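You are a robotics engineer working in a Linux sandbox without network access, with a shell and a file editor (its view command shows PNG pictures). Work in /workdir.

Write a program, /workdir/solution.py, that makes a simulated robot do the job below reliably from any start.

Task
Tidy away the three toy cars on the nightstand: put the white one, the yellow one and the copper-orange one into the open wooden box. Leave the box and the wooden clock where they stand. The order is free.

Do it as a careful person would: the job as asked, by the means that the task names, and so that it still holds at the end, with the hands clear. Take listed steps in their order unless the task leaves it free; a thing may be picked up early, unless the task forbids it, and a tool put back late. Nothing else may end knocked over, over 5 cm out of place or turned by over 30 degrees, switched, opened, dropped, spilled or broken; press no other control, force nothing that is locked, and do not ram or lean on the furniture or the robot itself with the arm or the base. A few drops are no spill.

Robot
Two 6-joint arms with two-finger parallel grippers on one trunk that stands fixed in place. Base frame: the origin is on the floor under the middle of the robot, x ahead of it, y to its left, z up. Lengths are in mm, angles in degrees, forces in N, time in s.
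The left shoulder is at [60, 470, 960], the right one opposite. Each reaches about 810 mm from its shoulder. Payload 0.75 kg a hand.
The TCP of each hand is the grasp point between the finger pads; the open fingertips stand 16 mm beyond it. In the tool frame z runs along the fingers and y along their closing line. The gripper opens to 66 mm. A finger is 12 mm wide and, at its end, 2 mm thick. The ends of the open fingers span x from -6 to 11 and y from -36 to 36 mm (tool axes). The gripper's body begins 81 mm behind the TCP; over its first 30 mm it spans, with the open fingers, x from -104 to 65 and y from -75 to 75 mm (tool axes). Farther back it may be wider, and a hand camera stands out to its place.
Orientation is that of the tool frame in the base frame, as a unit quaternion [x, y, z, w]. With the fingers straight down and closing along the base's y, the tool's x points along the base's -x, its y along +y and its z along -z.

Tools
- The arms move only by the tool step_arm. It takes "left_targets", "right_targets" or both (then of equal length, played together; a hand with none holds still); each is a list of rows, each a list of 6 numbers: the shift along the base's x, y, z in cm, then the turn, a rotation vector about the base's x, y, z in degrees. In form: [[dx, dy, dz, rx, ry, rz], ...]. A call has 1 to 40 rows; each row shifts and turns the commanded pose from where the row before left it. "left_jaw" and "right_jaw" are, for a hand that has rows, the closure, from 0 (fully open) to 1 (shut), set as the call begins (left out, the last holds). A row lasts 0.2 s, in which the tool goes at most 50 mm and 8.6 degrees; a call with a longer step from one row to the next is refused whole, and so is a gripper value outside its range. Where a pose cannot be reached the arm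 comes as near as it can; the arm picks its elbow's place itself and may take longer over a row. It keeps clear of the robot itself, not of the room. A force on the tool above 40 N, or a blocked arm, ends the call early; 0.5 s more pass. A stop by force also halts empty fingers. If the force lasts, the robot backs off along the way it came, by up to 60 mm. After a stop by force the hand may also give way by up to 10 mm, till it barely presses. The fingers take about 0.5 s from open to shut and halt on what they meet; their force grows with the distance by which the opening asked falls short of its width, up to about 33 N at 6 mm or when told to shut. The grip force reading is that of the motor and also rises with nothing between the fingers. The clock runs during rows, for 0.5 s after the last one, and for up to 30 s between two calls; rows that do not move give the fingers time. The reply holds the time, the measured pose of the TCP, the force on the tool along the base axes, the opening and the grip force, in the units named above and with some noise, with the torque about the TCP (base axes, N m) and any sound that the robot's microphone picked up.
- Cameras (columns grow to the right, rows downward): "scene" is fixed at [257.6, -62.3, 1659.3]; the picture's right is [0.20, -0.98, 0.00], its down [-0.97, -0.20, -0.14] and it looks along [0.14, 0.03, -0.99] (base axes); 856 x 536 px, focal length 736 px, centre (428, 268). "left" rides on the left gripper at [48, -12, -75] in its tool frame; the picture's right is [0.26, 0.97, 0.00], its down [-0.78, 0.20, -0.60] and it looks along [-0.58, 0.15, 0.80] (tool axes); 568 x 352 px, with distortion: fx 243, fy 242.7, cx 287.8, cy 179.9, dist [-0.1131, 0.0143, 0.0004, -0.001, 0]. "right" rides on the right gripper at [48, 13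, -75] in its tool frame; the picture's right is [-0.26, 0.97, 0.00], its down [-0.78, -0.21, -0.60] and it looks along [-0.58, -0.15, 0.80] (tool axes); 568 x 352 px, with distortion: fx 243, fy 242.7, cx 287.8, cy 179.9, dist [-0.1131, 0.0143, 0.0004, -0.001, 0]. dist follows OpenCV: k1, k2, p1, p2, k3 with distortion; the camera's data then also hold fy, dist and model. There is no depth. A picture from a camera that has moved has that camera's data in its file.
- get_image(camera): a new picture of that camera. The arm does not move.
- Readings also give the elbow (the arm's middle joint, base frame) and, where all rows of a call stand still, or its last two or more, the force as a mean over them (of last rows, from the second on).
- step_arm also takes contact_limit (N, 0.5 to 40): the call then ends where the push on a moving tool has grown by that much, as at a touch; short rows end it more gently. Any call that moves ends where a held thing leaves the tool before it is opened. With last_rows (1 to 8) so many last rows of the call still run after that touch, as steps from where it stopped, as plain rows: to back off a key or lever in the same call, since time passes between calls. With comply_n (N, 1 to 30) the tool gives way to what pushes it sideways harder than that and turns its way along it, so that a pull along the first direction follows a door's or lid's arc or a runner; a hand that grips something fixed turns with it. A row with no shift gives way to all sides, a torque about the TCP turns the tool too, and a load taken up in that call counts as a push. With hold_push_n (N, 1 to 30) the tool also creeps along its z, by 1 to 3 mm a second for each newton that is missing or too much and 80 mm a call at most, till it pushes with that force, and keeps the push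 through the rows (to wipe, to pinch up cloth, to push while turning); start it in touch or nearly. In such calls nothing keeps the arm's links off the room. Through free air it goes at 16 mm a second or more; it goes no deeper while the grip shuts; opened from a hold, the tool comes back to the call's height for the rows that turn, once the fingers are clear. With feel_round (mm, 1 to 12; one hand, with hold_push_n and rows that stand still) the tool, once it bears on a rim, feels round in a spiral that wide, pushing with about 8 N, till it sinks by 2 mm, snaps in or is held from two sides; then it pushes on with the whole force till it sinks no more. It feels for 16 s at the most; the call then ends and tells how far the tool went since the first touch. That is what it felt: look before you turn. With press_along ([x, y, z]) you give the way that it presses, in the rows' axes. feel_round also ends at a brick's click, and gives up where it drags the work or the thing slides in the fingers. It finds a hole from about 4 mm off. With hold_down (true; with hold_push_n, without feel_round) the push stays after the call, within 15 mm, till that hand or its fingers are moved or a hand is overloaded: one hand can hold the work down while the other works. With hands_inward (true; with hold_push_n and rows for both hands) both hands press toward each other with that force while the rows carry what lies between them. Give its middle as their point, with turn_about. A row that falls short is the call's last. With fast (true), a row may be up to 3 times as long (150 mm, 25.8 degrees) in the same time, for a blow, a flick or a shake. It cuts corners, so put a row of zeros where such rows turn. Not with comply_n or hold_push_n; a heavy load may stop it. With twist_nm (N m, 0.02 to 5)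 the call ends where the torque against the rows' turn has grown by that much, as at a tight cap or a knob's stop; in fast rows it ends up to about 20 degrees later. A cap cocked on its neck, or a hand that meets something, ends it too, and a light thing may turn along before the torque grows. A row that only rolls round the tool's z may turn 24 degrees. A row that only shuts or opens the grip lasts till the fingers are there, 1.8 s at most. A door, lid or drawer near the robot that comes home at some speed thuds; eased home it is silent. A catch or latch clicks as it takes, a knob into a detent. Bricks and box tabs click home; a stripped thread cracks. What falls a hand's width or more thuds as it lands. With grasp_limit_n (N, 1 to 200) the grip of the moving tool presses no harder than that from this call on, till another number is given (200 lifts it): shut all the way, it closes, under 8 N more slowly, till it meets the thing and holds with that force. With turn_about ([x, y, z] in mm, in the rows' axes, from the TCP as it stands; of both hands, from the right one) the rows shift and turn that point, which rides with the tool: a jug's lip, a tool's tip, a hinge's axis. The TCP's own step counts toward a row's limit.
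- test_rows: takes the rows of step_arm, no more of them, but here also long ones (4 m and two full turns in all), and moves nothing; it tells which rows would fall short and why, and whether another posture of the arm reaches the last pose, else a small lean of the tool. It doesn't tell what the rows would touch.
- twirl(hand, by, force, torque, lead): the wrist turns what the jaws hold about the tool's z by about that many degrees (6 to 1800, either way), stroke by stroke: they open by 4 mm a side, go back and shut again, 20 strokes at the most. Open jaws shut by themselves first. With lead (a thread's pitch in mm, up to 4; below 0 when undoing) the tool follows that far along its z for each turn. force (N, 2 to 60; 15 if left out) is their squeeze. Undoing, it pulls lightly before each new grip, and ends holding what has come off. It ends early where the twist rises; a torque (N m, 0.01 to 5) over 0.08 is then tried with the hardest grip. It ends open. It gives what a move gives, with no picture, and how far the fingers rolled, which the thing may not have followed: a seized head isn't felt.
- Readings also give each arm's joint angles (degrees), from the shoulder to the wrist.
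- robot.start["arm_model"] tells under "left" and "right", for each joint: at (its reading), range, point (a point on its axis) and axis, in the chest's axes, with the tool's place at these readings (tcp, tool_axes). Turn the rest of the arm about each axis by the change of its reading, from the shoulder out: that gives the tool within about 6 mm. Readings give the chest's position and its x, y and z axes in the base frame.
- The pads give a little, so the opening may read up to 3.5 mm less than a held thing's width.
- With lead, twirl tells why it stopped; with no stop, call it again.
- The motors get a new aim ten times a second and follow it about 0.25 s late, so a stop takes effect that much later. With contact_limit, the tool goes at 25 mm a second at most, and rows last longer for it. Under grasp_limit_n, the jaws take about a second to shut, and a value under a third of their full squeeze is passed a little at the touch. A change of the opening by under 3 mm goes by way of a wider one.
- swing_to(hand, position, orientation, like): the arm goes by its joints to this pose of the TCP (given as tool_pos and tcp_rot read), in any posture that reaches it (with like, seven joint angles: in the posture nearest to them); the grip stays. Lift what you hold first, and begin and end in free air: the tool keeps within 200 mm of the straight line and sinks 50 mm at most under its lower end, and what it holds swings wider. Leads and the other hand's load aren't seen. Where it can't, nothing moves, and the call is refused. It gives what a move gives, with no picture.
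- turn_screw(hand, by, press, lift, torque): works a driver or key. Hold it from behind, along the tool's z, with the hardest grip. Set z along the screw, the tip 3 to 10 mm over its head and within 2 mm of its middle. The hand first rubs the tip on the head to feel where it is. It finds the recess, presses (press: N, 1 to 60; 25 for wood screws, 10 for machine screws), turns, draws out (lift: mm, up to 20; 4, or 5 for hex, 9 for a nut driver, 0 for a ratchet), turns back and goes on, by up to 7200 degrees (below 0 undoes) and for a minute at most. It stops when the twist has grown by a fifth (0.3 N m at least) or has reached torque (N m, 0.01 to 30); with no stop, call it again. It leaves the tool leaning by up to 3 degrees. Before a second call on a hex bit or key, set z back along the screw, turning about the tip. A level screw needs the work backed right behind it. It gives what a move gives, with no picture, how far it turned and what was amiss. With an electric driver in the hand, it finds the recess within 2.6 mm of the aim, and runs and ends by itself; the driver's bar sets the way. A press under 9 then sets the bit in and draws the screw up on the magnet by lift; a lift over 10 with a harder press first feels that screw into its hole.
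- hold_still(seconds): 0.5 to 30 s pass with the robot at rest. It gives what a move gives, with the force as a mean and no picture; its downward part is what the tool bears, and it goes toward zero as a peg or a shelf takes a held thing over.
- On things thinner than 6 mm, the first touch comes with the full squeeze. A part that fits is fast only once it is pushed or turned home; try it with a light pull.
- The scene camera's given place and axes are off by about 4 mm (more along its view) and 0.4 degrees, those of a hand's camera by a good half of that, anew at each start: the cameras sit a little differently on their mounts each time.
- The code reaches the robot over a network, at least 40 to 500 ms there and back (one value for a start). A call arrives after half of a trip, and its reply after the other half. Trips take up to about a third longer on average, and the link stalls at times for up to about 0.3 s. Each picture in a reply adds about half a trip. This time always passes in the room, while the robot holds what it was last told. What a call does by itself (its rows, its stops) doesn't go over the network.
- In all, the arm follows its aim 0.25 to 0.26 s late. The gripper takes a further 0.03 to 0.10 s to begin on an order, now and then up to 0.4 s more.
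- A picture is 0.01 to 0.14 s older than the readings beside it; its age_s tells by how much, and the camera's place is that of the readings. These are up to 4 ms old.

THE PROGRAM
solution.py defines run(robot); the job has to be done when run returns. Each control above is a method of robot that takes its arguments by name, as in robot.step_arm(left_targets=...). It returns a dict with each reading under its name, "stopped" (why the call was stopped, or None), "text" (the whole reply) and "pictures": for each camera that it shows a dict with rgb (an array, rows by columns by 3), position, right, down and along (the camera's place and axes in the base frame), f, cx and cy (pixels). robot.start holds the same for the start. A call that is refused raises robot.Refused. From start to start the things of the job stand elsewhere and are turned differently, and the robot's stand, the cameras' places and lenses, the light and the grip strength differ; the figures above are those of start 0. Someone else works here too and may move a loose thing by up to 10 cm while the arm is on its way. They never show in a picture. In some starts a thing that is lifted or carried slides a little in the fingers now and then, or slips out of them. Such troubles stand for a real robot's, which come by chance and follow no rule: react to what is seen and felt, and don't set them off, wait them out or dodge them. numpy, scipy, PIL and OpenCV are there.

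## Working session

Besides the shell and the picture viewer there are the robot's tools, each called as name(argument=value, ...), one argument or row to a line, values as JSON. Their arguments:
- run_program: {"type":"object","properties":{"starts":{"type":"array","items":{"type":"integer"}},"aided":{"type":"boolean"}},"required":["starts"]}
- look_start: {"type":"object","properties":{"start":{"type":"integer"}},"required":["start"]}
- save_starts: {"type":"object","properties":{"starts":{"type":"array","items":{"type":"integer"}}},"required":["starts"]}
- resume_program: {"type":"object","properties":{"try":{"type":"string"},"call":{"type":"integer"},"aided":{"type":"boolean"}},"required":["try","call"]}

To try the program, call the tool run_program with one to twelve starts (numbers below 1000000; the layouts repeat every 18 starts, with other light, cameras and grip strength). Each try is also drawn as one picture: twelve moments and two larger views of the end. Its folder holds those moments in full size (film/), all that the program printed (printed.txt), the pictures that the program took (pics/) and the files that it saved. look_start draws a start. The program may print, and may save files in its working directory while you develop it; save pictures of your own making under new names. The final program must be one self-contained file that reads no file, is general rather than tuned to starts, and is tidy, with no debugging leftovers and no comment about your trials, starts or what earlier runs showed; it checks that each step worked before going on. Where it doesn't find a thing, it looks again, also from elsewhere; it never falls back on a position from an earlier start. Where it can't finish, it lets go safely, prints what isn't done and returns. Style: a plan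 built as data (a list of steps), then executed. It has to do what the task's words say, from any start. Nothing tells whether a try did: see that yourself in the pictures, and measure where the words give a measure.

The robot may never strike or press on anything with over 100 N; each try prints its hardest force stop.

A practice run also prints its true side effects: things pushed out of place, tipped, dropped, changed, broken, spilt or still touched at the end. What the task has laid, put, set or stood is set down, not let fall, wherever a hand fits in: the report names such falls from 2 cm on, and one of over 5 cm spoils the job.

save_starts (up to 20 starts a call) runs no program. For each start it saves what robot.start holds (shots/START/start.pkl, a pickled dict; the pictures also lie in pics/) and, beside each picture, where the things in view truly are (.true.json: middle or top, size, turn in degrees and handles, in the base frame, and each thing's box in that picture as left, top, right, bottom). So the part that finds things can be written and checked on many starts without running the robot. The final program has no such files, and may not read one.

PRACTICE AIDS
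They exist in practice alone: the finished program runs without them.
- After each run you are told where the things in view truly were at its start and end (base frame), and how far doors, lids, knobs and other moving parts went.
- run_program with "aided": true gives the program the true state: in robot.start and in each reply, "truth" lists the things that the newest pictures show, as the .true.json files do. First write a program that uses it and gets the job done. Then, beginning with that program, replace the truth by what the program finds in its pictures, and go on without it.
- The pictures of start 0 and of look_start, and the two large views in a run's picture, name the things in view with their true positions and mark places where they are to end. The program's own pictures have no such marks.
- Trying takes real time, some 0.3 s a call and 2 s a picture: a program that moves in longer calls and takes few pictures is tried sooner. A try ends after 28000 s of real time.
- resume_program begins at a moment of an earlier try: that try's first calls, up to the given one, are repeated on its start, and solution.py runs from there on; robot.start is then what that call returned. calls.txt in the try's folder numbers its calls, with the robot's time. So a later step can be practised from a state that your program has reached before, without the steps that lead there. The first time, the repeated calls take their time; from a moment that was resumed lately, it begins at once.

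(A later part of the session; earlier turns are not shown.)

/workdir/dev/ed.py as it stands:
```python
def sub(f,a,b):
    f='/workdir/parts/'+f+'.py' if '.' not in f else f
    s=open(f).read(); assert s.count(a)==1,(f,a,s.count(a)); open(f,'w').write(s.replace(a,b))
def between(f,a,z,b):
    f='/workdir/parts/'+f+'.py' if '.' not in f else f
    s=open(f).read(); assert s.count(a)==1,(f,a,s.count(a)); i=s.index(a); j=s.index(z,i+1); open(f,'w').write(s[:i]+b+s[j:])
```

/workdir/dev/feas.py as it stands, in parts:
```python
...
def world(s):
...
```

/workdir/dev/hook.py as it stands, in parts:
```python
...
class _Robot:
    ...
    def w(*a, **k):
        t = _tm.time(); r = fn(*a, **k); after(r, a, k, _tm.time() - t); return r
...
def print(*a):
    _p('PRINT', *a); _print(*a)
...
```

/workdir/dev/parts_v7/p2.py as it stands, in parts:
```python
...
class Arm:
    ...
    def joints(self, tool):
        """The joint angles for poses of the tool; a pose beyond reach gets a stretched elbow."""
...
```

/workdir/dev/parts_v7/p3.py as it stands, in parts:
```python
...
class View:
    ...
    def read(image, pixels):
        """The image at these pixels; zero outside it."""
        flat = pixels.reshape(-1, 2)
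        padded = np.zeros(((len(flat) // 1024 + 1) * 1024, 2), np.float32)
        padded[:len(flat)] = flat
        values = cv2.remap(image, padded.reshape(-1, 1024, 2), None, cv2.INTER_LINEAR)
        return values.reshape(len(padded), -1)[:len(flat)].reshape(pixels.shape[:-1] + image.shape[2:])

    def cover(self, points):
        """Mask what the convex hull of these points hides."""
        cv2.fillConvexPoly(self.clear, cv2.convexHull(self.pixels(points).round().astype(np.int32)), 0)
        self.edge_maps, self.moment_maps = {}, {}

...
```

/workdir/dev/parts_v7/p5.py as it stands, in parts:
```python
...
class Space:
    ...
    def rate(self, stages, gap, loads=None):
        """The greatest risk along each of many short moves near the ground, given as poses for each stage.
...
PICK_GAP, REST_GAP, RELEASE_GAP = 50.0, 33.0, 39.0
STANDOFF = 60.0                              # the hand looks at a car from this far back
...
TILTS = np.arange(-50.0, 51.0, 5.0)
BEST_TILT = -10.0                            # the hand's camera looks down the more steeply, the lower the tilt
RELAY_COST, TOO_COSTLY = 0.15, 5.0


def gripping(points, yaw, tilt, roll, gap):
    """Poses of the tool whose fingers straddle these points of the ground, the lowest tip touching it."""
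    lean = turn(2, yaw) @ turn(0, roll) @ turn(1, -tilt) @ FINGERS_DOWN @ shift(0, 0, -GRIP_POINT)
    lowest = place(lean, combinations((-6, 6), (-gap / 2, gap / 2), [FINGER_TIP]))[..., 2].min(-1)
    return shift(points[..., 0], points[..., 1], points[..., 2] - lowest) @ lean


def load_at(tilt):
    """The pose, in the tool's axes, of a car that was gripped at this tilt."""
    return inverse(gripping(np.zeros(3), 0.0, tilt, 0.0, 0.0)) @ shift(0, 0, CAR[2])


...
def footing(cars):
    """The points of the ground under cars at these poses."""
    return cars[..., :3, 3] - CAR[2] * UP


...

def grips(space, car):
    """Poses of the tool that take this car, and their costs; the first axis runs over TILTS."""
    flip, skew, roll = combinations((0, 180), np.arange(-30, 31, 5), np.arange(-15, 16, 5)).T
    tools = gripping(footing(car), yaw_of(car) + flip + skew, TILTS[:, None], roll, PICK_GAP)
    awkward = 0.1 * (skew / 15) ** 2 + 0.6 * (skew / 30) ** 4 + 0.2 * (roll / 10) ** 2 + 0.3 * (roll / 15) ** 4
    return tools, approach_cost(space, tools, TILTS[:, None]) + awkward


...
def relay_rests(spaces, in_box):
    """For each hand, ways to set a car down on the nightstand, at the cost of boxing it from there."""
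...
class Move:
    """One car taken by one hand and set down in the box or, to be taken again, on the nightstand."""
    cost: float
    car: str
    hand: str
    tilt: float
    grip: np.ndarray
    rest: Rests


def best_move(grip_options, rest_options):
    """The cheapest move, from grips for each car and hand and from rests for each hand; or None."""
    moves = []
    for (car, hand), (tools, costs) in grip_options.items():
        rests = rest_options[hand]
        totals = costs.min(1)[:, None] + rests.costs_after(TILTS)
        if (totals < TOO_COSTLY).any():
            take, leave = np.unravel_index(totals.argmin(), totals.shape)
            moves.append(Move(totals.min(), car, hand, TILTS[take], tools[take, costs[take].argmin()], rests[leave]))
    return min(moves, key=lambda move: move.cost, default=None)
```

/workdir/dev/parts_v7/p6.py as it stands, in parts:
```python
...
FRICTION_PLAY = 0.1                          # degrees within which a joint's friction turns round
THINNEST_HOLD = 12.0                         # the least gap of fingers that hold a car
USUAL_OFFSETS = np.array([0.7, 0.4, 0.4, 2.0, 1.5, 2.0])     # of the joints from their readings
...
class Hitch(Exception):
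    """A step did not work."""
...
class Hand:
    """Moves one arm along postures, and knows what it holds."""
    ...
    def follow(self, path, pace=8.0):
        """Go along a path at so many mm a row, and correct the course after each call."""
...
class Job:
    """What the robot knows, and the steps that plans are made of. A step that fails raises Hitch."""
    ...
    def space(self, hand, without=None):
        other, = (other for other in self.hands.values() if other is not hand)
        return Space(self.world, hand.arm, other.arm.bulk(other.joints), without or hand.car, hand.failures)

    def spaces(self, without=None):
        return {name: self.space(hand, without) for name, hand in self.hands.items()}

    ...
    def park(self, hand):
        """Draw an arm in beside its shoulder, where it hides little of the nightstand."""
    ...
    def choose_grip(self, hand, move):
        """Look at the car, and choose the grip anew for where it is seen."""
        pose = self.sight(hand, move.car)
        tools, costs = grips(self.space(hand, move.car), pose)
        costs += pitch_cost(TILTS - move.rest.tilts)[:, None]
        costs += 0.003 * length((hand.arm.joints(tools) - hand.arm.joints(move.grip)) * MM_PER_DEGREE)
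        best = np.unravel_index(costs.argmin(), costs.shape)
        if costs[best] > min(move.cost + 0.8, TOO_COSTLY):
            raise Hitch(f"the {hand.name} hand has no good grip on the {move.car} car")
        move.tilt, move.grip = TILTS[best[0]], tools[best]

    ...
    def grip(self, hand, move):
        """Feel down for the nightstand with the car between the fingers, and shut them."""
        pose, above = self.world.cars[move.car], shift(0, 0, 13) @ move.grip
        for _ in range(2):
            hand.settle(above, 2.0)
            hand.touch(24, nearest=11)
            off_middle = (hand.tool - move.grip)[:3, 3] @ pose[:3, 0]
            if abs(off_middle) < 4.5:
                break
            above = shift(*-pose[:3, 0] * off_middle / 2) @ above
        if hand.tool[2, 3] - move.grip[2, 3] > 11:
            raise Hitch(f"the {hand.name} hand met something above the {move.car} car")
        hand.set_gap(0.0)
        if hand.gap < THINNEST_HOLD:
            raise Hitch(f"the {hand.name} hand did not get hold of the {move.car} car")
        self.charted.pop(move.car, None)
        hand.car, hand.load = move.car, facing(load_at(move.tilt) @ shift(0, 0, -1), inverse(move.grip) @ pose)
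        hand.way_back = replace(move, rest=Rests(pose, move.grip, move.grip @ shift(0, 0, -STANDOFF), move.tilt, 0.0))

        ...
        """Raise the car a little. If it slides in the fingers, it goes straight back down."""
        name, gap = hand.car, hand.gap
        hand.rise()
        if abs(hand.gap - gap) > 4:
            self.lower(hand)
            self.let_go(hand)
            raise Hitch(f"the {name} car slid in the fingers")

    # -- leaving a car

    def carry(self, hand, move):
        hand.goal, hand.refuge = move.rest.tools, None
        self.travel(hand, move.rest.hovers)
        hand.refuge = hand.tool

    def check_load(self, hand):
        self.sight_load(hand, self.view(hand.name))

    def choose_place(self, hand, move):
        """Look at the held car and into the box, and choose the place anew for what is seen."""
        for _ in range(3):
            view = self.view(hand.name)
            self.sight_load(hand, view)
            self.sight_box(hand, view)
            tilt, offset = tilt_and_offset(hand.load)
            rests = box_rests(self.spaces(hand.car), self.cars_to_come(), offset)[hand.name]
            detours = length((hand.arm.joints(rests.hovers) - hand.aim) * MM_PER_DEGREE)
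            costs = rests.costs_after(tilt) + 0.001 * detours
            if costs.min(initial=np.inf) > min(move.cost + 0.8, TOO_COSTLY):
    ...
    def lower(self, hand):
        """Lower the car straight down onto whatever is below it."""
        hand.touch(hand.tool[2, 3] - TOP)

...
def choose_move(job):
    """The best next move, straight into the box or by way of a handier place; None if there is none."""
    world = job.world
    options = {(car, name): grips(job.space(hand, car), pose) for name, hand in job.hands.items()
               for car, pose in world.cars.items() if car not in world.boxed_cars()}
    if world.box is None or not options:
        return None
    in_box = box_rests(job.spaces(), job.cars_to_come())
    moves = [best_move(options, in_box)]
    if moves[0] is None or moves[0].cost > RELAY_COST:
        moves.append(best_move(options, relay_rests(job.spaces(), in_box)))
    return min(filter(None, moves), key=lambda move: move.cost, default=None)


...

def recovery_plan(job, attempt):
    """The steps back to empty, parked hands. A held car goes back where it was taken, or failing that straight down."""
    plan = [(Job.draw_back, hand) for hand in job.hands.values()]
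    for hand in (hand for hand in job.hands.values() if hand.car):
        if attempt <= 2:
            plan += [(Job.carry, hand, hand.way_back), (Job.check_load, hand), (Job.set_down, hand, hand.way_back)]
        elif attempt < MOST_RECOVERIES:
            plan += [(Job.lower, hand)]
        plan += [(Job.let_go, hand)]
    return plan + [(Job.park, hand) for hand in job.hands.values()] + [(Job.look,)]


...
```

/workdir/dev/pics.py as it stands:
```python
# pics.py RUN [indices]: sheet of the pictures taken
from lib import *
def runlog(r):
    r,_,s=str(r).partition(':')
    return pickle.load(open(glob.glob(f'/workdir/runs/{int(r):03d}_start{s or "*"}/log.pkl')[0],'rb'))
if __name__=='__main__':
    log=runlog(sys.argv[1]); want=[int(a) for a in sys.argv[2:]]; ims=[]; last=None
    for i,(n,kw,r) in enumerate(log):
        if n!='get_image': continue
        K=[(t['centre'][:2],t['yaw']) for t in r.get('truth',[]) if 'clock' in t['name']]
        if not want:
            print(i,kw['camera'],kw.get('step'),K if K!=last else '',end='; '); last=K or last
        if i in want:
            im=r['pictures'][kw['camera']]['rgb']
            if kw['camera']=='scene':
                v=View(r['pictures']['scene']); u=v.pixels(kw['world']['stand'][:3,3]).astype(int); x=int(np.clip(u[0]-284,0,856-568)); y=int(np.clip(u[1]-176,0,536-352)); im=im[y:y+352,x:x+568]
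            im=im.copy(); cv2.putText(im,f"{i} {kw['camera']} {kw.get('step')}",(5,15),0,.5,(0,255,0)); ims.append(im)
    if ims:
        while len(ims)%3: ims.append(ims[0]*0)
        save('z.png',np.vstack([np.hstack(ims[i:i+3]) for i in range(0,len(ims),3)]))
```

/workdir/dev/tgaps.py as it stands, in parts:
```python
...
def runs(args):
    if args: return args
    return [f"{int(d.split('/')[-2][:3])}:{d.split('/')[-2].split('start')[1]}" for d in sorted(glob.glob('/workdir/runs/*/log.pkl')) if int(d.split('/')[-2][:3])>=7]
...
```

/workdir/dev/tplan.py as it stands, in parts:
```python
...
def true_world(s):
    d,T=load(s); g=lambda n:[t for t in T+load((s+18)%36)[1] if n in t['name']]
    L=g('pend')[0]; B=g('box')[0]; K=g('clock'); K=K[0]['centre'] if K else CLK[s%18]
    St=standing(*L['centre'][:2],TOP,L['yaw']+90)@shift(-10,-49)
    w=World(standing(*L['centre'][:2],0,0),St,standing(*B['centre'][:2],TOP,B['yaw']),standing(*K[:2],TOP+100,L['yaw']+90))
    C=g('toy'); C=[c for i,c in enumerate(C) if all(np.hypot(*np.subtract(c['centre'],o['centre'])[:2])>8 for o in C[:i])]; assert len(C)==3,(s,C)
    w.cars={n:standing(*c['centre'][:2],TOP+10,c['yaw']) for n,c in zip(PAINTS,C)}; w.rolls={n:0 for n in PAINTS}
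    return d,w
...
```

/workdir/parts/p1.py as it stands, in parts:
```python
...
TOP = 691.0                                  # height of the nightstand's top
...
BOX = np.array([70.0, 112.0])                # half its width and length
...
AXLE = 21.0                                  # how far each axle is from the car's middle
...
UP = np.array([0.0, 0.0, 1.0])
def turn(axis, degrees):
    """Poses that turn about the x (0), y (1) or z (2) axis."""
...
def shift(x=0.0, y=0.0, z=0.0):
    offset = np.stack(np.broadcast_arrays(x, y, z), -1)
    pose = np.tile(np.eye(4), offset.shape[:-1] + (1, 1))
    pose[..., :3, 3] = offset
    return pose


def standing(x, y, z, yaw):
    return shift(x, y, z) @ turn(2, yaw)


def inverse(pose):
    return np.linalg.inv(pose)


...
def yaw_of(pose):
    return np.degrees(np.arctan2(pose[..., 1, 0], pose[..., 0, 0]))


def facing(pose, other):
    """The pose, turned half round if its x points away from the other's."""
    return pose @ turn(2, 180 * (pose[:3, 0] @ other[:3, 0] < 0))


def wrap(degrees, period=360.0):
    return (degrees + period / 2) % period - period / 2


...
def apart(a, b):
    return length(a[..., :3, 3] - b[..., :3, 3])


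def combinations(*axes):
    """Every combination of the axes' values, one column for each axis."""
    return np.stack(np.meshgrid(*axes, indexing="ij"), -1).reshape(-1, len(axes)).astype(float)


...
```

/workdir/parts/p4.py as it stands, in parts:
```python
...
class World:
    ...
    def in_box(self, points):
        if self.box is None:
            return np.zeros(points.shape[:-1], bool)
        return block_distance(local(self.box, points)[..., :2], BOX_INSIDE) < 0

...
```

```bash
cd /workdir/dev && export OMP_NUM_THREADS=1 OPENBLAS_NUM_THREADS=1; cat hook.py; cat > tslipgap.py <<'E'
from tgaps import *
import collections
for R in runs(sys.argv[1:]):
    if int(R.split(':')[0])<12: continue
    log=runlog(R); jaw={'left':0,'right':0}; o=[]
    for i,(n,kw,r) in enumerate(log):
        for h in jaw:
            if kw.get(h+'_jaw') is not None: jaw[h]=kw[h+'_jaw']
            g=r.get(h+'_finger_gap')
            if g is not None and jaw[h]==1 and g<16: o.append((i,h[0],g,r[h+'_grip_force']))
    if o: print(R,o[:14])
E
python tslipgap.py
```

```text
# ======== DEV ONLY ========
import pickle as _pk, time as _tm, traceback as _tb
cv2.setNumThreads(1)
_LOG = []; _OUT = []; _T0 = _tm.time(); _STATE = {'n': 0, 't': 0, 'truth': None}
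def _p(*a):
    _OUT.append(f"[{_STATE['n']:3d} {_STATE['t']:4.0f}s {_tm.time()-_T0:4.0f}r] " + ' '.join(str(x) for x in a))
def _f(P):
    return 'None' if P is None else f"({P[0,3]:.0f},{P[1,3]:.0f},{P[2,3]:.0f}|{yaw_of(P):.0f})"
def _true(P, key):
    T = [t for t in (_STATE['truth'] or []) if key in t['name']]
    if T and P is not None: return min(T, key=lambda t: np.hypot(*(P[:2, 3] - t['centre'][:2])))
def _err(P, key):
    t = _true(P, key)
    return '' if not t else f"err({P[0,3]-t['centre'][0]:.0f},{P[1,3]-t['centre'][1]:.0f}|{wrap(yaw_of(P)-t['yaw']-90*(key=='clock'),180):.0f})"
class _Robot:
    def __init__(s, r):
        s.r = r; s.start = r.start; s.Refused = r.Refused; _LOG.append(('start', {}, r.start)); _STATE['truth'] = r.start.get('truth')
    def __getattr__(s, name):
        def call(**kw):
            rep = getattr(s.r, name)(**kw); _STATE['n'] += 1; _STATE['t'] = rep.get('t', _STATE['t'])
            if name == 'get_image': _STATE['truth'] = rep.get('truth')
            job = _STATE.get('job')
            extra = dict(step=_STATE.get('step'))
            if name == 'get_image' and job is not None:
                extra.update(world=None if job.world is None else _pk.loads(_pk.dumps(vars(job.world))), drift=job.hands['left'].arm.drift,
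                             hands={n: dict(tool=h.tool, gap=h.gap, car=h.car, load=h.load, joints=h.joints, offsets=h.offsets) for n, h in job.hands.items()})
            _LOG.append((name, dict(kw, **extra), rep))
            if rep.get('stopped'): _p('STOPPED', rep['stopped'])
            if 'sound' in rep.get('text', '').lower(): _p('SOUND', [l for l in rep['text'].split('\n') if 'sound' in l.lower()])
            return rep
        return call
def _wrap(owner, name, after):
    g = globals(); fn = g[name] if owner is None else getattr(owner, name)
    def w(*a, **k):
        t = _tm.time(); r = fn(*a, **k); after(r, a, k, _tm.time() - t); return r
    w.__name__ = name
    if owner is None: g[name] = w
    else: setattr(owner, name, w)
def _clr(sp, q, gap, load=None):
    m, r = sp.arm.balls(q, gap)
    if load is not None: m = np.concatenate([m, place(sp.arm.tool(q) @ load, CAR_BALLS[:, :3])], -2); r = np.r_[r, [14] * 4]
    D = [(f(local(P, m)) - r).min() for P, f, _ in sp.obstacles]
    if sp.world.box is None: D.insert(1, 999)
    return f"L{D[0]:.0f} B{D[1]:.0f} K{D[3]:.0f} C{min(D[6:-7]+[999]):.0f} o{min([D[2]]+D[4:6]+D[-7:]):.0f} J{joint_room(q).min():.0f}"
_wrap(None, 'find_room', lambda r, a, k, t: _p(f' room {_f(r[0].lamp)} {_err(r[0].lamp,"pend")} stand {_f(r[0].stand)} {r[1]:.2f}'))
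_wrap(None, 'find_box', lambda r, a, k, t: _p(f' box {_f(r[0])} {_err(r[0],"box")} {r[1]:.2f}'))
_wrap(None, 'find_clock', lambda r, a, k, t: _p(f' clock {_f(r[0])} {_err(r[0],"clock")} {r[1]:.2f}'))
_wrap(None, 'find_cars', lambda r, a, k, t: _p(f' cars r{a[5]}', *[f'{n[0]} {_f(c)} {_err(c,"toy")} {s:.2f};' for n, (c, s) in r.items()]))
_wrap(Job, 'sight', lambda r, a, k, t: _p(f' sighted {_f(r)} {_err(r,"toy")} in tool', local(a[1].tool, r[:3, 3]).round(1)))
_wrap(None, 'settle_box', lambda r, a, k, t: _p(f' sighted box {k} {_f(r)} {_err(r,"box")} rim {rim_score(a[0], r):.2f} n {len(shown_strokes(a[0], r, BOX_STROKES))} moved', (r - a[1])[:3, 3].round(), 'tilt', np.degrees(r[:2, 2]).round(1)))
_wrap(None, 'reconcile', lambda r, a, k, t: _p('  cal drift', list(a[0])[0].arm.drift[:2].round(), *[h.offsets.round(1) for h in a[0]], 'rms', np.round([np.sqrt((s.misses() ** 2).mean()) for s in a[1]], 1)[-8:]))
_sc = settle_car
def settle_car(view, world, name, pose, roll, spread, blurs, ground=1.0):
    r = _sc(view, world, name, pose, roll, spread, blurs, ground)
    if len(spread) == 4 and ground == FAINT_GROUND: _p(f'  FAINT {r[1]:.2f}')
    if len(spread) == 5:
        d = inverse(pose) @ r[0]; _p(f'  load {r[1]:.2f} moved', d[:3, 3].round(1), f'yaw {yaw_of(d):.0f} pitch {np.degrees(np.arcsin(-d[2,0])):.0f}', _err(r[0], 'toy'))
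    return r
_wrap(Space, 'route', lambda r, a, k, t: _p(f' route {a[0].arm.name[0]} {"ok" if r[1] else "BAD"} {_clr(a[0], r[0], a[3], a[4])} peak {a[0].risk(r[0], *a[3:]).max():.2f} to {a[0].arm.tool(r[0][-1])[:3,3].round()}'))
_wrap(Hand, 'follow', lambda r, a, k, t: _p('   off', (a[0].tool - a[0].arm.tool(a[1][-1]))[:3, 3].round(1), (a[0].joints - a[1][-1]).round(1), 'gap', a[0].gap))
def _touch(r, a, k, t):
    n = a[0].name; z = []
    for name, kw, rep in _LOG[::-1]:
        if name != 'step_arm' or len(kw[n + '_targets']) != 1: break
        z.append((-rep[n + '_tool_pos'][2], rep[n + '_force'][2]))
    z = np.array(z[::-1]); _p('   touch', r, f'z {a[0].tool[2, 3]:.1f}', ' '.join(f'{d:.1f}/{f:.0f}' for d, f in zip(np.diff(z[:, 0]), z[1:, 1])))
_wrap(Hand, 'touch', _touch)
_wrap(Hand, 'set_gap', lambda r, a, k, t: _p('   gap' if a[1] else '   shut', a[1], '->', a[0].gap, '' if a[1] else np.subtract(_LOG[-1][2][a[0].name + '_tool_pos'], _LOG[-2][2][a[0].name + '_tool_pos']).round(1)))
_wrap(None, 'choose_move', lambda r, a, k, t: _p('MOVE', r and f'{r.car} {r.hand} cost {r.cost:.2f} skew {wrap(np.degrees(np.arctan2(r.grip[1,1],r.grip[0,1]))-90-yaw_of(a[0].world.cars[r.car]),180):.0f} roll {np.degrees(np.arcsin(r.grip[2,1])):.0f} tilt {r.tilt:.0f}->{r.rest.tilts:.0f} grip {_f(r.grip)} rest {_f(r.rest.spots)} {"BOX" if a[0].world.in_box(r.rest.spots[:3,3]) else "relay"}'))
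def _placed(r, a, k, t):
    job, hand, move = a; c = _true(job.world.cars[move.car], 'toy'); b = _true(job.world.box, 'box')
    if c and b and move.car in job.done:
        B = standing(*b['centre'], b['yaw']); B = B @ turn(2, 180 * (B[:3, 0] @ job.world.box[:3, 0] < 0)); want = local(job.world.box, move.rest.spots[:3, 3])[:2]
        _p('  PLACED wanted', want.round(), 'error', (local(B, np.array(c['centre']))[:2] - want).round(1), 'yaw', round(wrap(c['yaw'] - yaw_of(move.rest.spots), 180)))
_wrap(Job, 'confirm', _placed)
_execute = execute
def execute(job, plan):
    _STATE['job'] = job
    def steps():
        for action, *arguments in plan:
            _STATE['step'] = action.__name__
            _p(action.__name__, *[f'gripz {x.grip[2,3]:.1f} restz {x.rest.tools[2,3]:.1f} tilt {x.tilt:.0f}->{x.rest.tilts:.0f} cost {x.rest.costs:.2f}' for x in arguments if isinstance(x, Move) and action.__name__ in ('grip', 'set_down')])
            yield action, *arguments
    return _execute(job, steps())
_print = print
def print(*a):
    _p('PRINT', *a); _print(*a)
_run = run
def run(robot):
    np.set_printoptions(suppress=True, linewidth=200)
    try:
        _run(_Robot(robot))
    except Exception:
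        _p(_tb.format_exc()); _print(_tb.format_exc()[-1500:])
    finally:
        _p('end'); open('trace.txt', 'w').write('\n'.join(_OUT) + '\n'); _pk.dump(_LOG, open('log.pkl', 'wb'))
13:41 [(104, 'r', 0.1, 14.9), (105, 'r', 0.1, 15.3), (106, 'r', 0.1, 15.2), (107, 'r', 0.1, 15.7), (108, 'r', 0.1, 14.8), (110, 'r', 0.1, 15.1), (111, 'r', 0.1, 15.5), (112, 'r', 0.1, 14.6), (114, 'r', 0.1, 14.7), (115, 'r', 0.1, 14.9), (140, 'r', 0.1, 16.9), (141, 'r', 0.1, 16.4), (142, 'r', 0.1, 16.4), (143, 'r', 0.1, 16.1)]
14:41 [(189, 'l', 0.0, 16.5), (190, 'l', 0.0, 15.7), (191, 'l', 0.0, 16.4), (192, 'l', 0.0, 16.3), (194, 'l', 0.0, 16.2), (195, 'l', 0.0, 15.7), (196, 'l', 0.0, 15.9), (197, 'l', 0.0, 16.2), (199, 'l', 0.0, 16.3), (200, 'l', 0.0, 15.7), (201, 'l', 0.0, 16.2), (225, 'l', 0.0, 16.5), (226, 'l', 0.0, 16.2), (227, 'l', 0.0, 16.5)]
15:54 [(161, 'r', 0.1, 24.4)]
15:61 [(29, 'r', 0.2, 26.1), (30, 'r', 0.2, 25.6), (31, 'r', 0.2, 25.6), (32, 'r', 0.2, 25.8), (33, 'r', 0.2, 25.7), (62, 'r', 0.1, 26.2), (63, 'r', 0.1, 26.0), (88, 'r', 0.1, 22.6), (89, 'r', 0.1, 22.8), (90, 'r', 0.1, 22.3), (91, 'r', 0.1, 22.4), (160, 'l', 0.1, 25.6), (161, 'l', 0.1, 25.8), (162, 'l', 0.1, 25.9)]
16:41 [(208, 'r', 0.0, 15.3), (209, 'r', 0.0, 15.6), (210, 'r', 0.0, 15.7), (211, 'r', 0.0, 15.5), (212, 'r', 0.0, 15.1)]
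17:77 [(117, 'l', 0.0, 23.6), (118, 'l', 0.0, 22.5), (119, 'l', 0.0, 22.4), (120, 'l', 0.0, 22.7), (144, 'l', 11.0, 29.0)]
17:82 [(74, 'l', 0.1, 17.0), (75, 'l', 0.1, 17.2), (76, 'l', 0.1, 17.6), (77, 'l', 0.1, 17.2), (100, 'l', 0.0, 16.8), (101, 'l', 0.0, 16.2), (102, 'l', 0.0, 16.6), (103, 'l', 0.0, 16.6), (105, 'l', 0.0, 16.4), (106, 'l', 0.0, 16.7), (107, 'l', 0.0, 16.8), (108, 'l', 0.0, 17.4), (110, 'l', 0.0, 16.8), (112, 'l', 0.0, 16.6)]
17:83 [(34, 'r', 0.0, 17.4), (35, 'r', 0.0, 17.4), (36, 'r', 0.0, 16.9), (37, 'r', 0.0, 17.5), (38, 'r', 0.0, 17.2), (40, 'r', 0.0, 17.3), (41, 'r', 0.0, 17.8), (42, 'r', 0.0, 17.4), (43, 'r', 0.0, 17.4), (44, 'r', 0.0, 17.5), (46, 'r', 0.0, 17.8), (47, 'r', 0.0, 17.0), (48, 'r', 0.0, 17.7), (49, 'r', 0.0, 17.8)]
17:85 [(247, 'r', 0.0, 20.2), (248, 'r', 0.0, 20.2), (249, 'r', 0.0, 20.3), (250, 'r', 0.0, 20.3), (270, 'r', 0.3, 17.9), (271, 'r', 0.3, 18.3), (272, 'r', 0.3, 18.2), (273, 'r', 0.3, 18.1)]
17:88 [(70, 'r', 0.0, 19.8), (71, 'r', 0.0, 19.6), (72, 'r', 0.0, 19.5), (73, 'r', 0.0, 20.4), (101, 'r', 0.0, 19.0), (175, 'l', 0.0, 19.8), (176, 'l', 0.0, 19.3), (177, 'l', 0.0, 19.7), (178, 'l', 0.0, 19.1)]
```

```bash
cd /workdir/dev && cp -r ../parts parts_v8 && python - <<'E'
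from ed import *
sub('p6',"THINNEST_HOLD = 12.0 ","THINNEST_HOLD = 4.0  ")
sub('p5',"""RELAY_COST, TOO_COSTLY = 0.15, 5.0
""","""RELAY_COST, TOW_COST, TOO_COSTLY = 0.15, 1.0, 5.0
""")
sub('p5','''def grips(space, car):
    """Poses of the tool that take this car, and their costs; the first axis runs over TILTS."""
    flip, skew, roll = combinations((0, 180), np.arange(-30, 31, 5), np.arange(-15, 16, 5)).T
    tools = gripping(footing(car), yaw_of(car) + flip + skew, TILTS[:, None], roll, PICK_GAP)
''','''def grips(space, car, overhang=0.0):
    """Poses of the tool that take this car, and their costs; the first axis runs over TILTS.

    The car's middle lies ahead of the fingers by overhang.
    """
    flip, skew, roll = combinations((0, 180), np.arange(-30, 31, 5), np.arange(-15, 16, 5)).T
    points = footing(car @ turn(2, flip) @ shift(-overhang))
    tools = gripping(points, yaw_of(car) + flip + skew, TILTS[:, None], roll, PICK_GAP)
''')
sub('p5','''    grip: np.ndarray
    rest: Rests

''','''    grip: np.ndarray
    rest: Rests
    overhang: float = 0.0                    # not zero for a car that is pinched at an axle and towed

''')
s=open('/workdir/parts/p5.py').read().rstrip('\n')+'''


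def towing(tool, load, spots):
    """Poses of the tool, stage by stage, that draw a held car just above the ground to each of these spots."""
    car = tool @ load
    way, turned = (spots - car)[..., :3, 3] * (1, 1, 0), wrap(yaw_of(spots) - yaw_of(car), 180)
    return [standing(*(car[:3, 3] + part * way + 7 * UP).T, part * turned) @ shift(*-car[:3, 3]) @ tool
            for part in np.linspace(0, 1, 7)]


def best_tow(space, car, overhang, rests):
    """The cheapest way to tow a car, whose middle is hard to get at, to one of these rests; or None."""
    pose = space.world.cars[car]
    tools, costs = grips(space, pose, overhang)
    best = np.unravel_index(costs.argmin(), costs.shape)
    rests = rests[apart(rests.spots, pose) < 170]
    if costs[best] > TOO_COSTLY or not len(rests.costs):
        return None
    tilt, load = TILTS[best[0]], load_at(TILTS[best[0]]) @ shift(overhang)
    stages = towing(tools[best], load, rests.spots)
    totals = space.rate([*stages, stages[-1] @ shift(0, 0, -STANDOFF)], REST_GAP, np.broadcast_to(load, stages[0].shape))
    totals += costs[best] + rests.costs + TOW_COST + 0.003 * apart(stages[0], stages[-1])
    totals += 0.003 * np.abs(wrap(yaw_of(stages[-1] @ load) - yaw_of(stages[0] @ load)))
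    rest = replace(rests[totals.argmin()], tilts=tilt)
    return Move(totals.min(), car, space.arm.name, tilt, tools[best], rest, overhang) if np.isfinite(totals.min()) else None
'''
open('/workdir/parts/p5.py','w').write(s)
sub('p6',"tools, costs = grips(self.space(hand, move.car), pose)","tools, costs = grips(self.space(hand, move.car), pose, move.overhang)")
sub('p6',"""        hand.car, hand.load = move.car, facing(load_at(move.tilt) @ shift(0, 0, -1), inverse(move.grip) @ pose)
""","""        hand.car = move.car
        hand.load = facing(load_at(move.tilt) @ shift(move.overhang, 0, -1), inverse(move.grip) @ pose)
""")
sub('p6','''    # -- leaving a car

''','''    # -- leaving a car

    def tow(self, hand, move):
        """Draw a car that is pinched at an axle over the nightstand, and lower it."""
        hand.way_back = hand.refuge = None
        stages = towing(hand.tool, hand.load, move.rest.spots)
        if not np.isfinite(self.space(hand).rate(stages[1:], REST_GAP, hand.load[None])):
            raise Hitch(f"there is no clear way to tow the {hand.car} car")
        hand.follow(hand.arm.joints(np.array([hand.tool, *stages])), 5.0)
        hand.refuge = hand.tool @ shift(0, 0, -STANDOFF)
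        self.lower(hand)

''')
between('p6','''    moves = [best_move(options, in_box)]''','''def recovery_plan''','''    move = best_move(options, in_box)
    if cost_of(move) > RELAY_COST:
        relays = relay_rests(job.spaces(), in_box)
        move = min(move, best_move(options, relays), key=cost_of)
        for (car, name), overhang in product(options, (-AXLE, AXLE)) if cost_of(move) > 2 * TOW_COST else ():
            move = min(move, best_tow(job.space(job.hands[name], car), car, overhang, relays[name]), key=cost_of)
    return move


def move_plan(job):
    """The steps that move one car; none if no car is left that can be moved."""
    move = choose_move(job)
    if move is None:
        return []
    hand = job.hands[move.hand]
    boxing = job.world.in_box(move.rest.spots[:3, 3])
    take = [(Job.reach, hand, move),
            (Job.choose_grip, hand, move),
            (Job.close_in, hand, move),
            (Job.grip, hand, move)]
    carry = [(Job.check_grip, hand),
             (Job.lift, hand),
             (Job.carry, hand, move),
             (Job.choose_place, hand, move) if boxing else (Job.check_load, hand),
             (Job.set_down, hand, move)]
    leave = [(Job.let_go, hand),
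             (Job.confirm, hand, move),
             (Job.park, hand),
             (Job.look,)]
    return take + ([(Job.tow, hand, move)] if move.overhang else carry) + leave


''')
sub('p6',"        if attempt <= 2:\n","        if attempt <= 2 and hand.way_back:\n")
sub('p5','''def best_move(grip_options''','''def cost_of(move):
    return np.inf if move is None else move.cost


def best_move(grip_options''')
sub('p5',"return min(moves, key=lambda move: move.cost, default=None)","return min(moves, key=cost_of, default=None)")
E
cat lib.py; cat tcover.py; ./build.sh dev
```

```text
import glob,sys,time
for _f in sorted(glob.glob('/workdir/parts/p*.py')): exec(compile(open(_f).read(),_f,'exec'))
from common import load,save,pickle
def draw(im,view,pose,strokes,col,k=1):
    U=(view.pixels(place(pose,strokes.reshape(-1,3))).reshape(-1,2,2)+.5)*k-.5
    for a,b in (U*16).astype(int): cv2.line(im,tuple(a.tolist()),tuple(b.tolist()),col,1,cv2.LINE_AA,4)
from tplan import *
import lib
from multiprocessing import Pool
def sample(w,rng):
    for _ in range(9999):
        n=rng.choice(list(PAINTS)); P=w.cars[n]
        for k in range(rng.choice([1,2])):
            a=rng.uniform(0,6.28); r=rng.uniform(30,100); P=shift(r*np.cos(a),r*np.sin(a))@P@turn(2,rng.uniform(-60,60))
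        pts=place(P,strokes_along(rectangle(CAR,0),8)[:,0])
        if block_distance(local(w.stand,pts),STAND).max()<0 and block_distance(local(w.clock,pts),CLOCK[:2]).min()>2 and block_distance(local(w.box,pts),BOX).min()>2: return n,P
def pinch(sp,car,alongs,skews,rolls,gap=PICK_GAP,tilts=np.arange(-50,51,10.)):
    al,flip,skew,roll,tilt=combinations(alongs,(0,180),skews,rolls,tilts).T
    tools=gripping(footing(car@shift(al)),yaw_of(car)+flip+skew,tilt,roll,gap)
    return sp.rate([tools@shift(0,0,-b) for b in (0,30,60)],gap).min()
def press(sp,car):
    al,yaw,tilt=combinations((-28,0,28),np.arange(0,360,15),np.arange(-55,56,10)).T
    tools=gripping(footing(car@shift(al))+np.where(al==0,20,13)[:,None]*UP,yaw,tilt,0,0)
    return sp.rate([tools@shift(0,0,-b) for b in (0,30,60)],0).min()
def job_(s):
    d,w=true_world(s); job=Job(type('R',(),{'start':d})); job.world=w
    Hand.follow=lambda h,p,pace=0:(setattr(h,'aim',p[-1]),setattr(h,'joints',p[-1]))
    for h in job.hands.values(): job.park(h)
    rng=np.random.default_rng(s); S=[sample(w,rng) for _ in range(60)]; w.cars={}; out=[]
    for n,P in S:
        sps=list(job.spaces().values())
        a=min(grips(sp,P)[1].min() for sp in sps); row=[s,*P[:2,3],wrap(yaw_of(P),180),a]
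        pts=place(P,strokes_along(rectangle(CAR,0),8)[:,0]); row+=[block_distance(local(w.box,pts),BOX).min(),block_distance(local(w.clock,pts),CLOCK[:2]).min()]
        if a>1.8:
            row+=[min(pinch(sp,P,(-28,0,28),np.arange(-30,31,10),np.arange(-30,31,10)) for sp in sps),min(pinch(sp,P,(-28,0,28),np.arange(-45,46,15),np.arange(-30,31,10)) for sp in sps),min(press(sp,P) for sp in sps)]
        else: row+=[0,0,0]
        out.append(row)
    return out
if __name__=='__main__':
    R=np.array(sum(Pool(2).map(job_,range(18)),[])); np.save('out/cover.npy',R)
    print(len(R),[(t,(R[:,4]>t).mean().round(3)) for t in (1,1.8,3,4)])
    B=R[R[:,4]>3]
    for k,n in ((7,'pinch'),(8,'pinch45'),(9,'press')): print(n,[(t,int((B[:,k]<t).sum())) for t in (.5,1,2.4)],'of',len(B))
    near=(B[:,5]<25)|(B[:,6]<40); print('near box/clock',near.sum(),[(B[near,k]<1).sum() for k in (7,8,9)],'far',(~near).sum(),[(B[~near,k]<1).sum() for k in (7,8,9)])
1826 lines
```

```bash
cd /workdir/dev && export OMP_NUM_THREADS=1 OPENBLAS_NUM_THREADS=1; cat > ttow.py <<'E'
from tplan import *
from multiprocessing import Pool
R=np.load('out/cover.npy'); B=R[R[:,4]>1.8]
def one_(row):
    s=int(row[0]); d,w=true_world(s); job=Job(type('R',(),{'start':d})); job.world=w
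    Hand.follow=lambda h,p,pace=0:(setattr(h,'aim',p[-1]),setattr(h,'joints',p[-1]))
    for h in job.hands.values(): job.park(h)
    w.cars={'white':standing(*row[1:3],TOP+10,row[3])}; job.cars_to_come=lambda:0
    o=f'{s} ({row[1]:.0f},{row[2]:.0f}|{row[3]:.0f}) a {row[4]:.1f} box {row[5]:.0f} clk {row[6]:.0f} p {row[7]:.1f} p45 {row[8]:.1f} pr {row[9]:.1f}:'
    for it in range(4):
        t=time.time(); m=choose_move(job)
        if m is None: return o+' STUCK'
        o+=f" {'tow' if m.overhang else 'mv'} {m.hand[0]} {m.cost:.1f} t{m.tilt:.0f}"
        if w.in_box(m.rest.spots[:3,3]): return o+' BOX'
        if m.overhang: o+=f" d{apart(m.rest.spots,w.cars['white']):.0f} y{wrap(yaw_of(m.rest.spots)-yaw_of(w.cars['white']),180):.0f} [{time.time()-t:.0f}s]"
        w.cars['white']=m.rest.spots
    return o+' LOOP'
if __name__=='__main__':
    print(len(R),len(B))
    for o in Pool(2).imap(one_,B): print(o,flush=True)
E
time python ttow.py
```

```text
1080 65
0 (593,-177|87) a 2.9 box 26 clk 93 p 1.9 p45 0.7 pr 0.3: mv r 3.0 t20 BOX
0 (561,-261|27) a 1.9 box 28 clk 33 p 0.2 p45 0.3 pr 0.1: mv r 2.1 t-40 BOX
0 (466,-35|1) a 2.5 box 13 clk 268 p 0.1 p45 0.1 pr 0.0: mv l 2.7 t-30 mv r 0.0 t-10 BOX
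1 (595,-17|-19) a inf box 169 clk 286 p 0.1 p45 0.1 pr 0.2: STUCK
1 (561,-23|-34) a 1.9 box 140 clk 273 p 0.0 p45 0.0 pr 0.0: tow l 2.0 t40 d97 y14 [6s] mv r 0.2 t-20 BOX
1 (420,-58|-30) a 2.5 box 14 clk 278 p 0.0 p45 0.0 pr 0.0: tow l 2.4 t-30 d65 y-10 [7s] mv l 0.2 t-20 mv r 0.0 t-10 BOX
2 (325,-103|27) a 2.4 box 9 clk 262 p 0.3 p45 0.1 pr 0.0: mv l 2.7 t-40 mv r 0.0 t-10 BOX
2 (514,-49|11) a 2.4 box 14 clk 241 p 0.2 p45 0.2 pr 0.0: mv l 2.6 t45 mv r 0.0 t-10 BOX
2 (458,-55|36) a 2.6 box 10 clk 236 p 0.0 p45 0.0 pr 0.0: mv r 2.6 t-10 BOX
3 (431,-62|-9) a 2.4 box 16 clk 238 p 0.4 p45 0.2 pr 0.0: mv l 2.7 t-35 mv r 0.0 t-10 BOX
4 (570,11|45) a inf box 117 clk 313 p 0.1 p45 0.0 pr 0.0: tow r 2.2 t45 d107 y-45 [6s] mv r 0.1 t-30 BOX
5 (493,-23|26) a 1.8 box 15 clk 242 p 0.0 p45 0.0 pr 0.0: mv l 2.1 t-25 mv r 0.1 t-20 BOX
6 (672,-198|84) a inf box 116 clk 5 p 2.0 p45 1.3 pr 0.6: STUCK
6 (618,23|-53) a inf box 111 clk 226 p 0.0 p45 0.0 pr 0.2: STUCK
6 (614,-36|44) a inf box 64 clk 173 p 0.6 p45 0.6 pr 0.8: STUCK
6 (612,37|-37) a inf box 109 clk 244 p 0.0 p45 0.0 pr 0.0: tow l 1.9 t40 d97 y17 [7s] mv l 0.2 t-20 mv r 0.0 t-10 BOX
6 (633,-181|-53) a 3.0 box 59 clk 22 p 0.3 p45 0.3 pr 0.5: mv r 3.1 t30 BOX
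7 (591,-239|38) a inf box 2 clk 12 p inf p45 inf pr 1.9: STUCK
8 (609,40|25) a inf box 102 clk 270 p 0.0 p45 0.0 pr 0.1: STUCK
8 (560,-48|-10) a inf box 15 clk 190 p inf p45 2.3 pr 2.1: STUCK
8 (591,-8|6) a inf box 60 clk 235 p inf p45 1.9 pr 0.2: STUCK
8 (556,-3|50) a 2.0 box 35 clk 223 p 0.1 p45 0.0 pr 0.0: mv r 2.2 t-35 BOX
8 (572,-58|-24) a inf box 26 clk 173 p inf p45 inf pr 1.8: STUCK
8 (561,-21|-60) a inf box 52 clk 200 p 0.0 p45 0.0 pr 0.0: tow l 2.0 t40 d79 y-20 [6s] mv l 0.2 t-25 mv r 0.1 t-10 BOX
8 (573,-1|-4) a inf box 51 clk 240 p 0.0 p45 0.0 pr 0.0: tow l 2.1 t45 d92 y-16 [6s] mv l 0.2 t-20 mv r 0.1 t-10 BOX
8 (557,-53|-17) a inf box 12 clk 182 p inf p45 1.5 pr 1.9: STUCK
8 (611,-25|-36) a inf box 79 clk 200 p inf p45 inf pr inf: STUCK
8 (596,16|14) a inf box 77 clk 253 p 0.0 p45 0.1 pr 0.1: STUCK
8 (555,-296|-75) a 2.3 box 66 clk 9 p 0.6 p45 0.6 pr 0.2: mv r 2.4 t30 BOX
9 (676,92|66) a inf box 115 clk 5 p inf p45 inf pr inf: STUCK
9 (602,139|35) a inf box 22 clk 24 p inf p45 inf pr 0.4: STUCK
9 (633,44|-55) a inf box 96 clk 88 p 0.8 p45 1.2 pr 0.7: STUCK
9 (555,22|82) a 3.6 box 90 clk 142 p 0.0 p45 0.0 pr 0.0: tow r 2.4 t45 d124 y-2 [5s] mv l 0.2 t-15 BOX
9 (625,32|16) a inf box 122 clk 84 p inf p45 inf pr inf: STUCK
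9 (641,118|78) a inf box 71 clk 12 p inf p45 inf pr inf: STUCK
9 (604,101|64) a inf box 47 clk 49 p 2.0 p45 0.9 pr 0.4: STUCK
9 (587,18|-26) a inf box 106 clk 133 p 0.0 p45 0.1 pr 0.1: tow l 1.9 t45 d76 y6 [5s] mv l 0.2 t-30 BOX
9 (614,145|43) a inf box 28 clk 14 p inf p45 inf pr 0.4: STUCK
9 (584,14|6) a inf box 125 clk 127 p 0.1 p45 0.1 pr 0.1: tow l 2.5 t45 d89 y-6 [5s] mv l 0.1 t-30 BOX
9 (611,35|-18) a inf box 97 clk 101 p 0.1 p45 0.2 pr 0.2: tow l 2.6 t45 d103 y-2 [5s] mv l 0.2 t-30 BOX
9 (658,76|51) a inf box 110 clk 30 p inf p45 inf pr inf: STUCK
10 (391,-324|4) a inf box 7 clk 112 p 0.3 p45 0.1 pr 0.1: STUCK
10 (329,-49|14) a 2.0 box 7 clk 306 p 0.1 p45 0.1 pr 0.0: mv l 2.2 t-40 mv r 0.0 t0 BOX
10 (432,-296|77) a inf box 3 clk 94 p 0.0 p45 0.0 pr 0.0: tow r 4.4 t-35 d91 y-17 [7s] mv r 0.0 t-5 BOX
11 (567,28|35) a inf box 168 clk 303 p 0.0 p45 0.0 pr 0.0: tow r 2.2 t50 d105 y-15 [7s] mv r 0.1 t35 BOX
12 (544,12|20) a 1.9 box 14 clk 256 p 0.0 p45 0.0 pr 0.0: mv l 2.2 t-25 BOX
12 (578,-0|-16) a inf box 27 clk 235 p 0.1 p45 0.1 pr 0.0: tow l 2.7 t35 d97 y-44 [6s] mv l 0.2 t-25 BOX
12 (491,10|9) a 4.0 box 4 clk 266 p 0.0 p45 0.0 pr 0.0: mv l 4.4 t0 mv r 0.2 t10 BOX
12 (554,40|53) a 1.8 box 37 clk 265 p 0.0 p45 0.0 pr 0.0: mv l 2.1 t-30 BOX
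12 (611,20|40) a inf box 32 clk 245 p inf p45 inf pr inf: STUCK
13 (561,-386|-89) a inf box 187 clk 10 p 0.2 p45 0.1 pr 0.2: tow r 4.9 t40 d71 y-31 [6s] mv r 0.1 t-25 BOX
13 (568,-403|-71) a 3.0 box 200 clk 4 p 0.2 p45 0.2 pr 0.3: mv r 3.1 t35 BOX
14 (576,27|31) a inf box 195 clk 339 p 0.0 p45 0.0 pr 0.0: tow l 3.5 t-35 d87 y-31 [7s] mv l 0.2 t-20 mv r 0.0 t0 BOX
14 (599,-35|4) a inf box 187 clk 289 p 0.1 p45 0.1 pr 0.1: tow r 2.2 t45 d88 y-4 [7s] mv r 0.2 t40 BOX
15 (575,15|18) a inf box 28 clk 241 p 0.1 p45 0.1 pr 0.0: STUCK
15 (585,-141|-14) a 2.4 box 8 clk 84 p 0.5 p45 0.5 pr 0.6: mv r 2.5 t-35 BOX
15 (606,28|-13) a inf box 61 clk 253 p 0.0 p45 0.0 pr 0.0: STUCK
15 (609,-36|5) a inf box 39 clk 195 p inf p45 inf pr inf: STUCK
15 (545,1|-45) a inf box 4 clk 214 p inf p45 2.0 pr 0.2: STUCK
15 (553,-4|-62) a inf box 19 clk 207 p 0.7 p45 0.3 pr 0.0: STUCK
15 (546,26|-3) a 2.8 box 4 clk 257 p 0.0 p45 0.0 pr 0.0: mv l 3.0 t-20 BOX
15 (578,-10|-34) a inf box 27 clk 205 p 0.5 p45 0.5 pr 0.1: STUCK
16 (582,-25|12) a 3.0 box 64 clk 261 p 0.7 p45 0.9 pr 0.4: mv r 3.1 t35 BOX
16 (569,8|18) a 1.9 box 62 clk 291 p 0.0 p45 0.0 pr 0.0: mv l 2.2 t-40 mv r 0.1 t-15 BOX
17 (555,-281|20) a inf box 92 clk 3 p 1.2 p45 1.2 pr 0.6: STUCK
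real	5m59.459s
user	11m36.727s
sys	0m6.849s
```

```bash
cd /workdir/dev && export OMP_NUM_THREADS=1 OPENBLAS_NUM_THREADS=1; cat > ttow2.py <<'E'
from tplan import *
from multiprocessing import Pool
R=np.load('out/cover.npy'); B=R[R[:,4]>3.5]
def pinch(sp,car,al,S,Rr,gap=PICK_GAP):
    al,flip,skew,roll,tilt=combinations((-al,al),(0,180),np.arange(-S,S+1,7.5),np.arange(-Rr,Rr+1,5),np.arange(-55,56,5.)).T
    tools=gripping(footing(car@shift(al)),yaw_of(car)+flip+skew,tilt,roll,gap)
    return sp.rate([tools@shift(0,0,-b) for b in (0,30,60)],gap).min()
V=[(21,30,15),(28,30,15),(21,30,30),(28,30,30),(21,45,15),(28,45,15),(28,45,30),(30,60,15)]
def one_(row):
    s=int(row[0]); d,w=true_world(s); job=Job(type('R',(),{'start':d})); job.world=w
    Hand.follow=lambda h,p,pace=0:(setattr(h,'aim',p[-1]),setattr(h,'joints',p[-1]))
    for h in job.hands.values(): job.park(h)
    car=standing(*row[1:3],TOP+10,row[3]); w.cars={}
    r=[min(pinch(sp,car,*v,gap=PICK_GAP if v[1]<40 else 62) for sp in job.spaces().values()) for v in V]
    return f'{s} ({row[1]:.0f},{row[2]:.0f}|{row[3]:.0f}) box {row[5]:.0f} clk {row[6]:.0f} pr {row[9]:.1f}: '+' '.join(f'{x:.1f}' for x in r),r
if __name__=='__main__':
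    A=[]
    for o,r in Pool(2).imap(one_,B): print(o,flush=True); A.append(r)
    print(len(A),V,(np.array(A)<1).sum(0),(np.array(A)<2.4).sum(0), (B[:,9]<1).sum())
E
time python ttow2.py
```

```text
1 (595,-17|-19) box 169 clk 286 pr 0.2: inf 0.1 0.1 0.1 0.2 0.1 0.1 0.1
4 (570,11|45) box 117 clk 313 pr 0.0: 0.1 0.1 0.0 0.0 0.1 0.1 0.0 0.0
6 (672,-198|84) box 116 clk 5 pr 0.6: inf inf 2.1 1.3 inf inf 1.4 2.1
6 (618,23|-53) box 111 clk 226 pr 0.2: inf 0.1 0.1 0.0 inf 0.1 0.0 0.1
6 (614,-36|44) box 64 clk 173 pr 0.8: 0.9 0.6 0.7 0.6 0.8 0.6 0.5 0.7
6 (612,37|-37) box 109 clk 244 pr 0.0: 0.0 0.0 0.0 0.0 0.0 0.0 0.0 0.0
7 (591,-239|38) box 2 clk 12 pr 1.9: inf inf inf inf inf inf inf inf
8 (609,40|25) box 102 clk 270 pr 0.1: inf 0.1 0.1 0.0 0.1 0.1 0.0 0.1
8 (560,-48|-10) box 15 clk 190 pr 2.1: 2.3 inf 2.3 inf 1.2 0.9 0.8 0.8
8 (591,-8|6) box 60 clk 235 pr 0.2: inf inf inf 0.2 2.0 1.6 0.1 1.6
8 (572,-58|-24) box 26 clk 173 pr 1.8: inf inf inf inf 1.8 2.0 2.0 0.7
8 (561,-21|-60) box 52 clk 200 pr 0.0: 0.0 0.0 0.0 0.0 0.0 0.0 0.0 0.0
8 (573,-1|-4) box 51 clk 240 pr 0.0: 0.0 0.0 0.0 0.0 0.0 0.0 0.0 0.0
8 (557,-53|-17) box 12 clk 182 pr 1.9: inf inf inf inf 1.5 1.2 1.2 1.1
8 (611,-25|-36) box 79 clk 200 pr inf: inf inf inf inf inf inf inf inf
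8 (596,16|14) box 77 clk 253 pr 0.1: inf 0.1 0.1 0.1 0.2 0.1 0.0 0.1
9 (676,92|66) box 115 clk 5 pr inf: inf inf inf inf inf inf inf inf
9 (602,139|35) box 22 clk 24 pr 0.4: inf inf inf inf inf inf 2.2 inf
9 (633,44|-55) box 96 clk 88 pr 0.7: inf 1.2 inf 1.2 inf 1.2 0.9 1.3
9 (555,22|82) box 90 clk 142 pr 0.0: 0.0 0.0 0.0 0.0 0.0 0.0 0.0 0.0
9 (625,32|16) box 122 clk 84 pr inf: inf inf inf inf inf inf 0.6 inf
9 (641,118|78) box 71 clk 12 pr inf: inf inf inf inf inf inf inf inf
9 (604,101|64) box 47 clk 49 pr 0.4: inf inf 1.1 0.9 inf inf 0.7 1.6
9 (587,18|-26) box 106 clk 133 pr 0.1: 0.1 0.1 0.1 0.0 0.1 0.1 0.0 0.1
9 (614,145|43) box 28 clk 14 pr 0.4: inf inf inf inf inf inf inf 2.1
9 (584,14|6) box 125 clk 127 pr 0.1: 0.1 0.1 0.1 0.0 0.1 0.1 0.0 0.1
9 (611,35|-18) box 97 clk 101 pr 0.2: 0.2 0.2 0.1 0.1 0.2 0.2 0.1 0.1
9 (658,76|51) box 110 clk 30 pr inf: inf inf inf inf inf inf inf inf
10 (391,-324|4) box 7 clk 112 pr 0.1: 0.9 0.3 0.9 0.3 0.1 0.0 0.0 0.0
10 (432,-296|77) box 3 clk 94 pr 0.0: 0.1 0.0 0.1 0.0 0.0 0.0 0.0 0.0
11 (567,28|35) box 168 clk 303 pr 0.0: 0.1 0.1 0.0 0.0 0.0 0.0 0.0 0.0
12 (578,-0|-16) box 27 clk 235 pr 0.0: 0.1 0.1 0.1 0.1 0.2 0.1 0.1 0.0
12 (491,10|9) box 4 clk 266 pr 0.0: 0.7 0.4 0.1 0.0 0.9 0.5 0.0 0.2
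12 (611,20|40) box 32 clk 245 pr inf: inf inf inf inf inf inf inf inf
13 (561,-386|-89) box 187 clk 10 pr 0.2: 0.4 0.2 0.4 0.2 0.1 0.1 0.1 0.1
14 (576,27|31) box 195 clk 339 pr 0.0: 0.1 0.1 0.0 0.0 0.0 0.0 0.0 0.0
14 (599,-35|4) box 187 clk 289 pr 0.1: 0.1 0.1 0.0 0.0 0.1 0.1 0.0 0.1
15 (575,15|18) box 28 clk 241 pr 0.0: inf inf 0.2 0.2 inf inf 0.2 inf
15 (606,28|-13) box 61 clk 253 pr 0.0: 0.1 0.0 0.0 0.0 0.1 0.1 0.0 0.0
15 (609,-36|5) box 39 clk 195 pr inf: inf inf inf inf inf inf 2.2 inf
15 (545,1|-45) box 4 clk 214 pr 0.2: inf inf inf inf inf inf inf 0.6
15 (553,-4|-62) box 19 clk 207 pr 0.0: 1.2 0.8 0.9 0.7 inf 1.2 0.4 1.0
15 (578,-10|-34) box 27 clk 205 pr 0.1: inf inf 0.5 0.5 inf inf 0.2 inf
17 (555,-281|20) box 92 clk 3 pr 0.6: inf 1.8 1.3 1.0 1.5 1.1 0.8 0.5
44 [(21, 30, 15), (28, 30, 15), (21, 30, 30), (28, 30, 30), (21, 45, 15), (28, 45, 15), (28, 45, 30), (30, 60, 15)] [18 23 25 28 21 23 31 26] [20 25 29 30 26 29 36 33] 33
real	2m3.527s
user	3m45.433s
sys	0m8.709s
```

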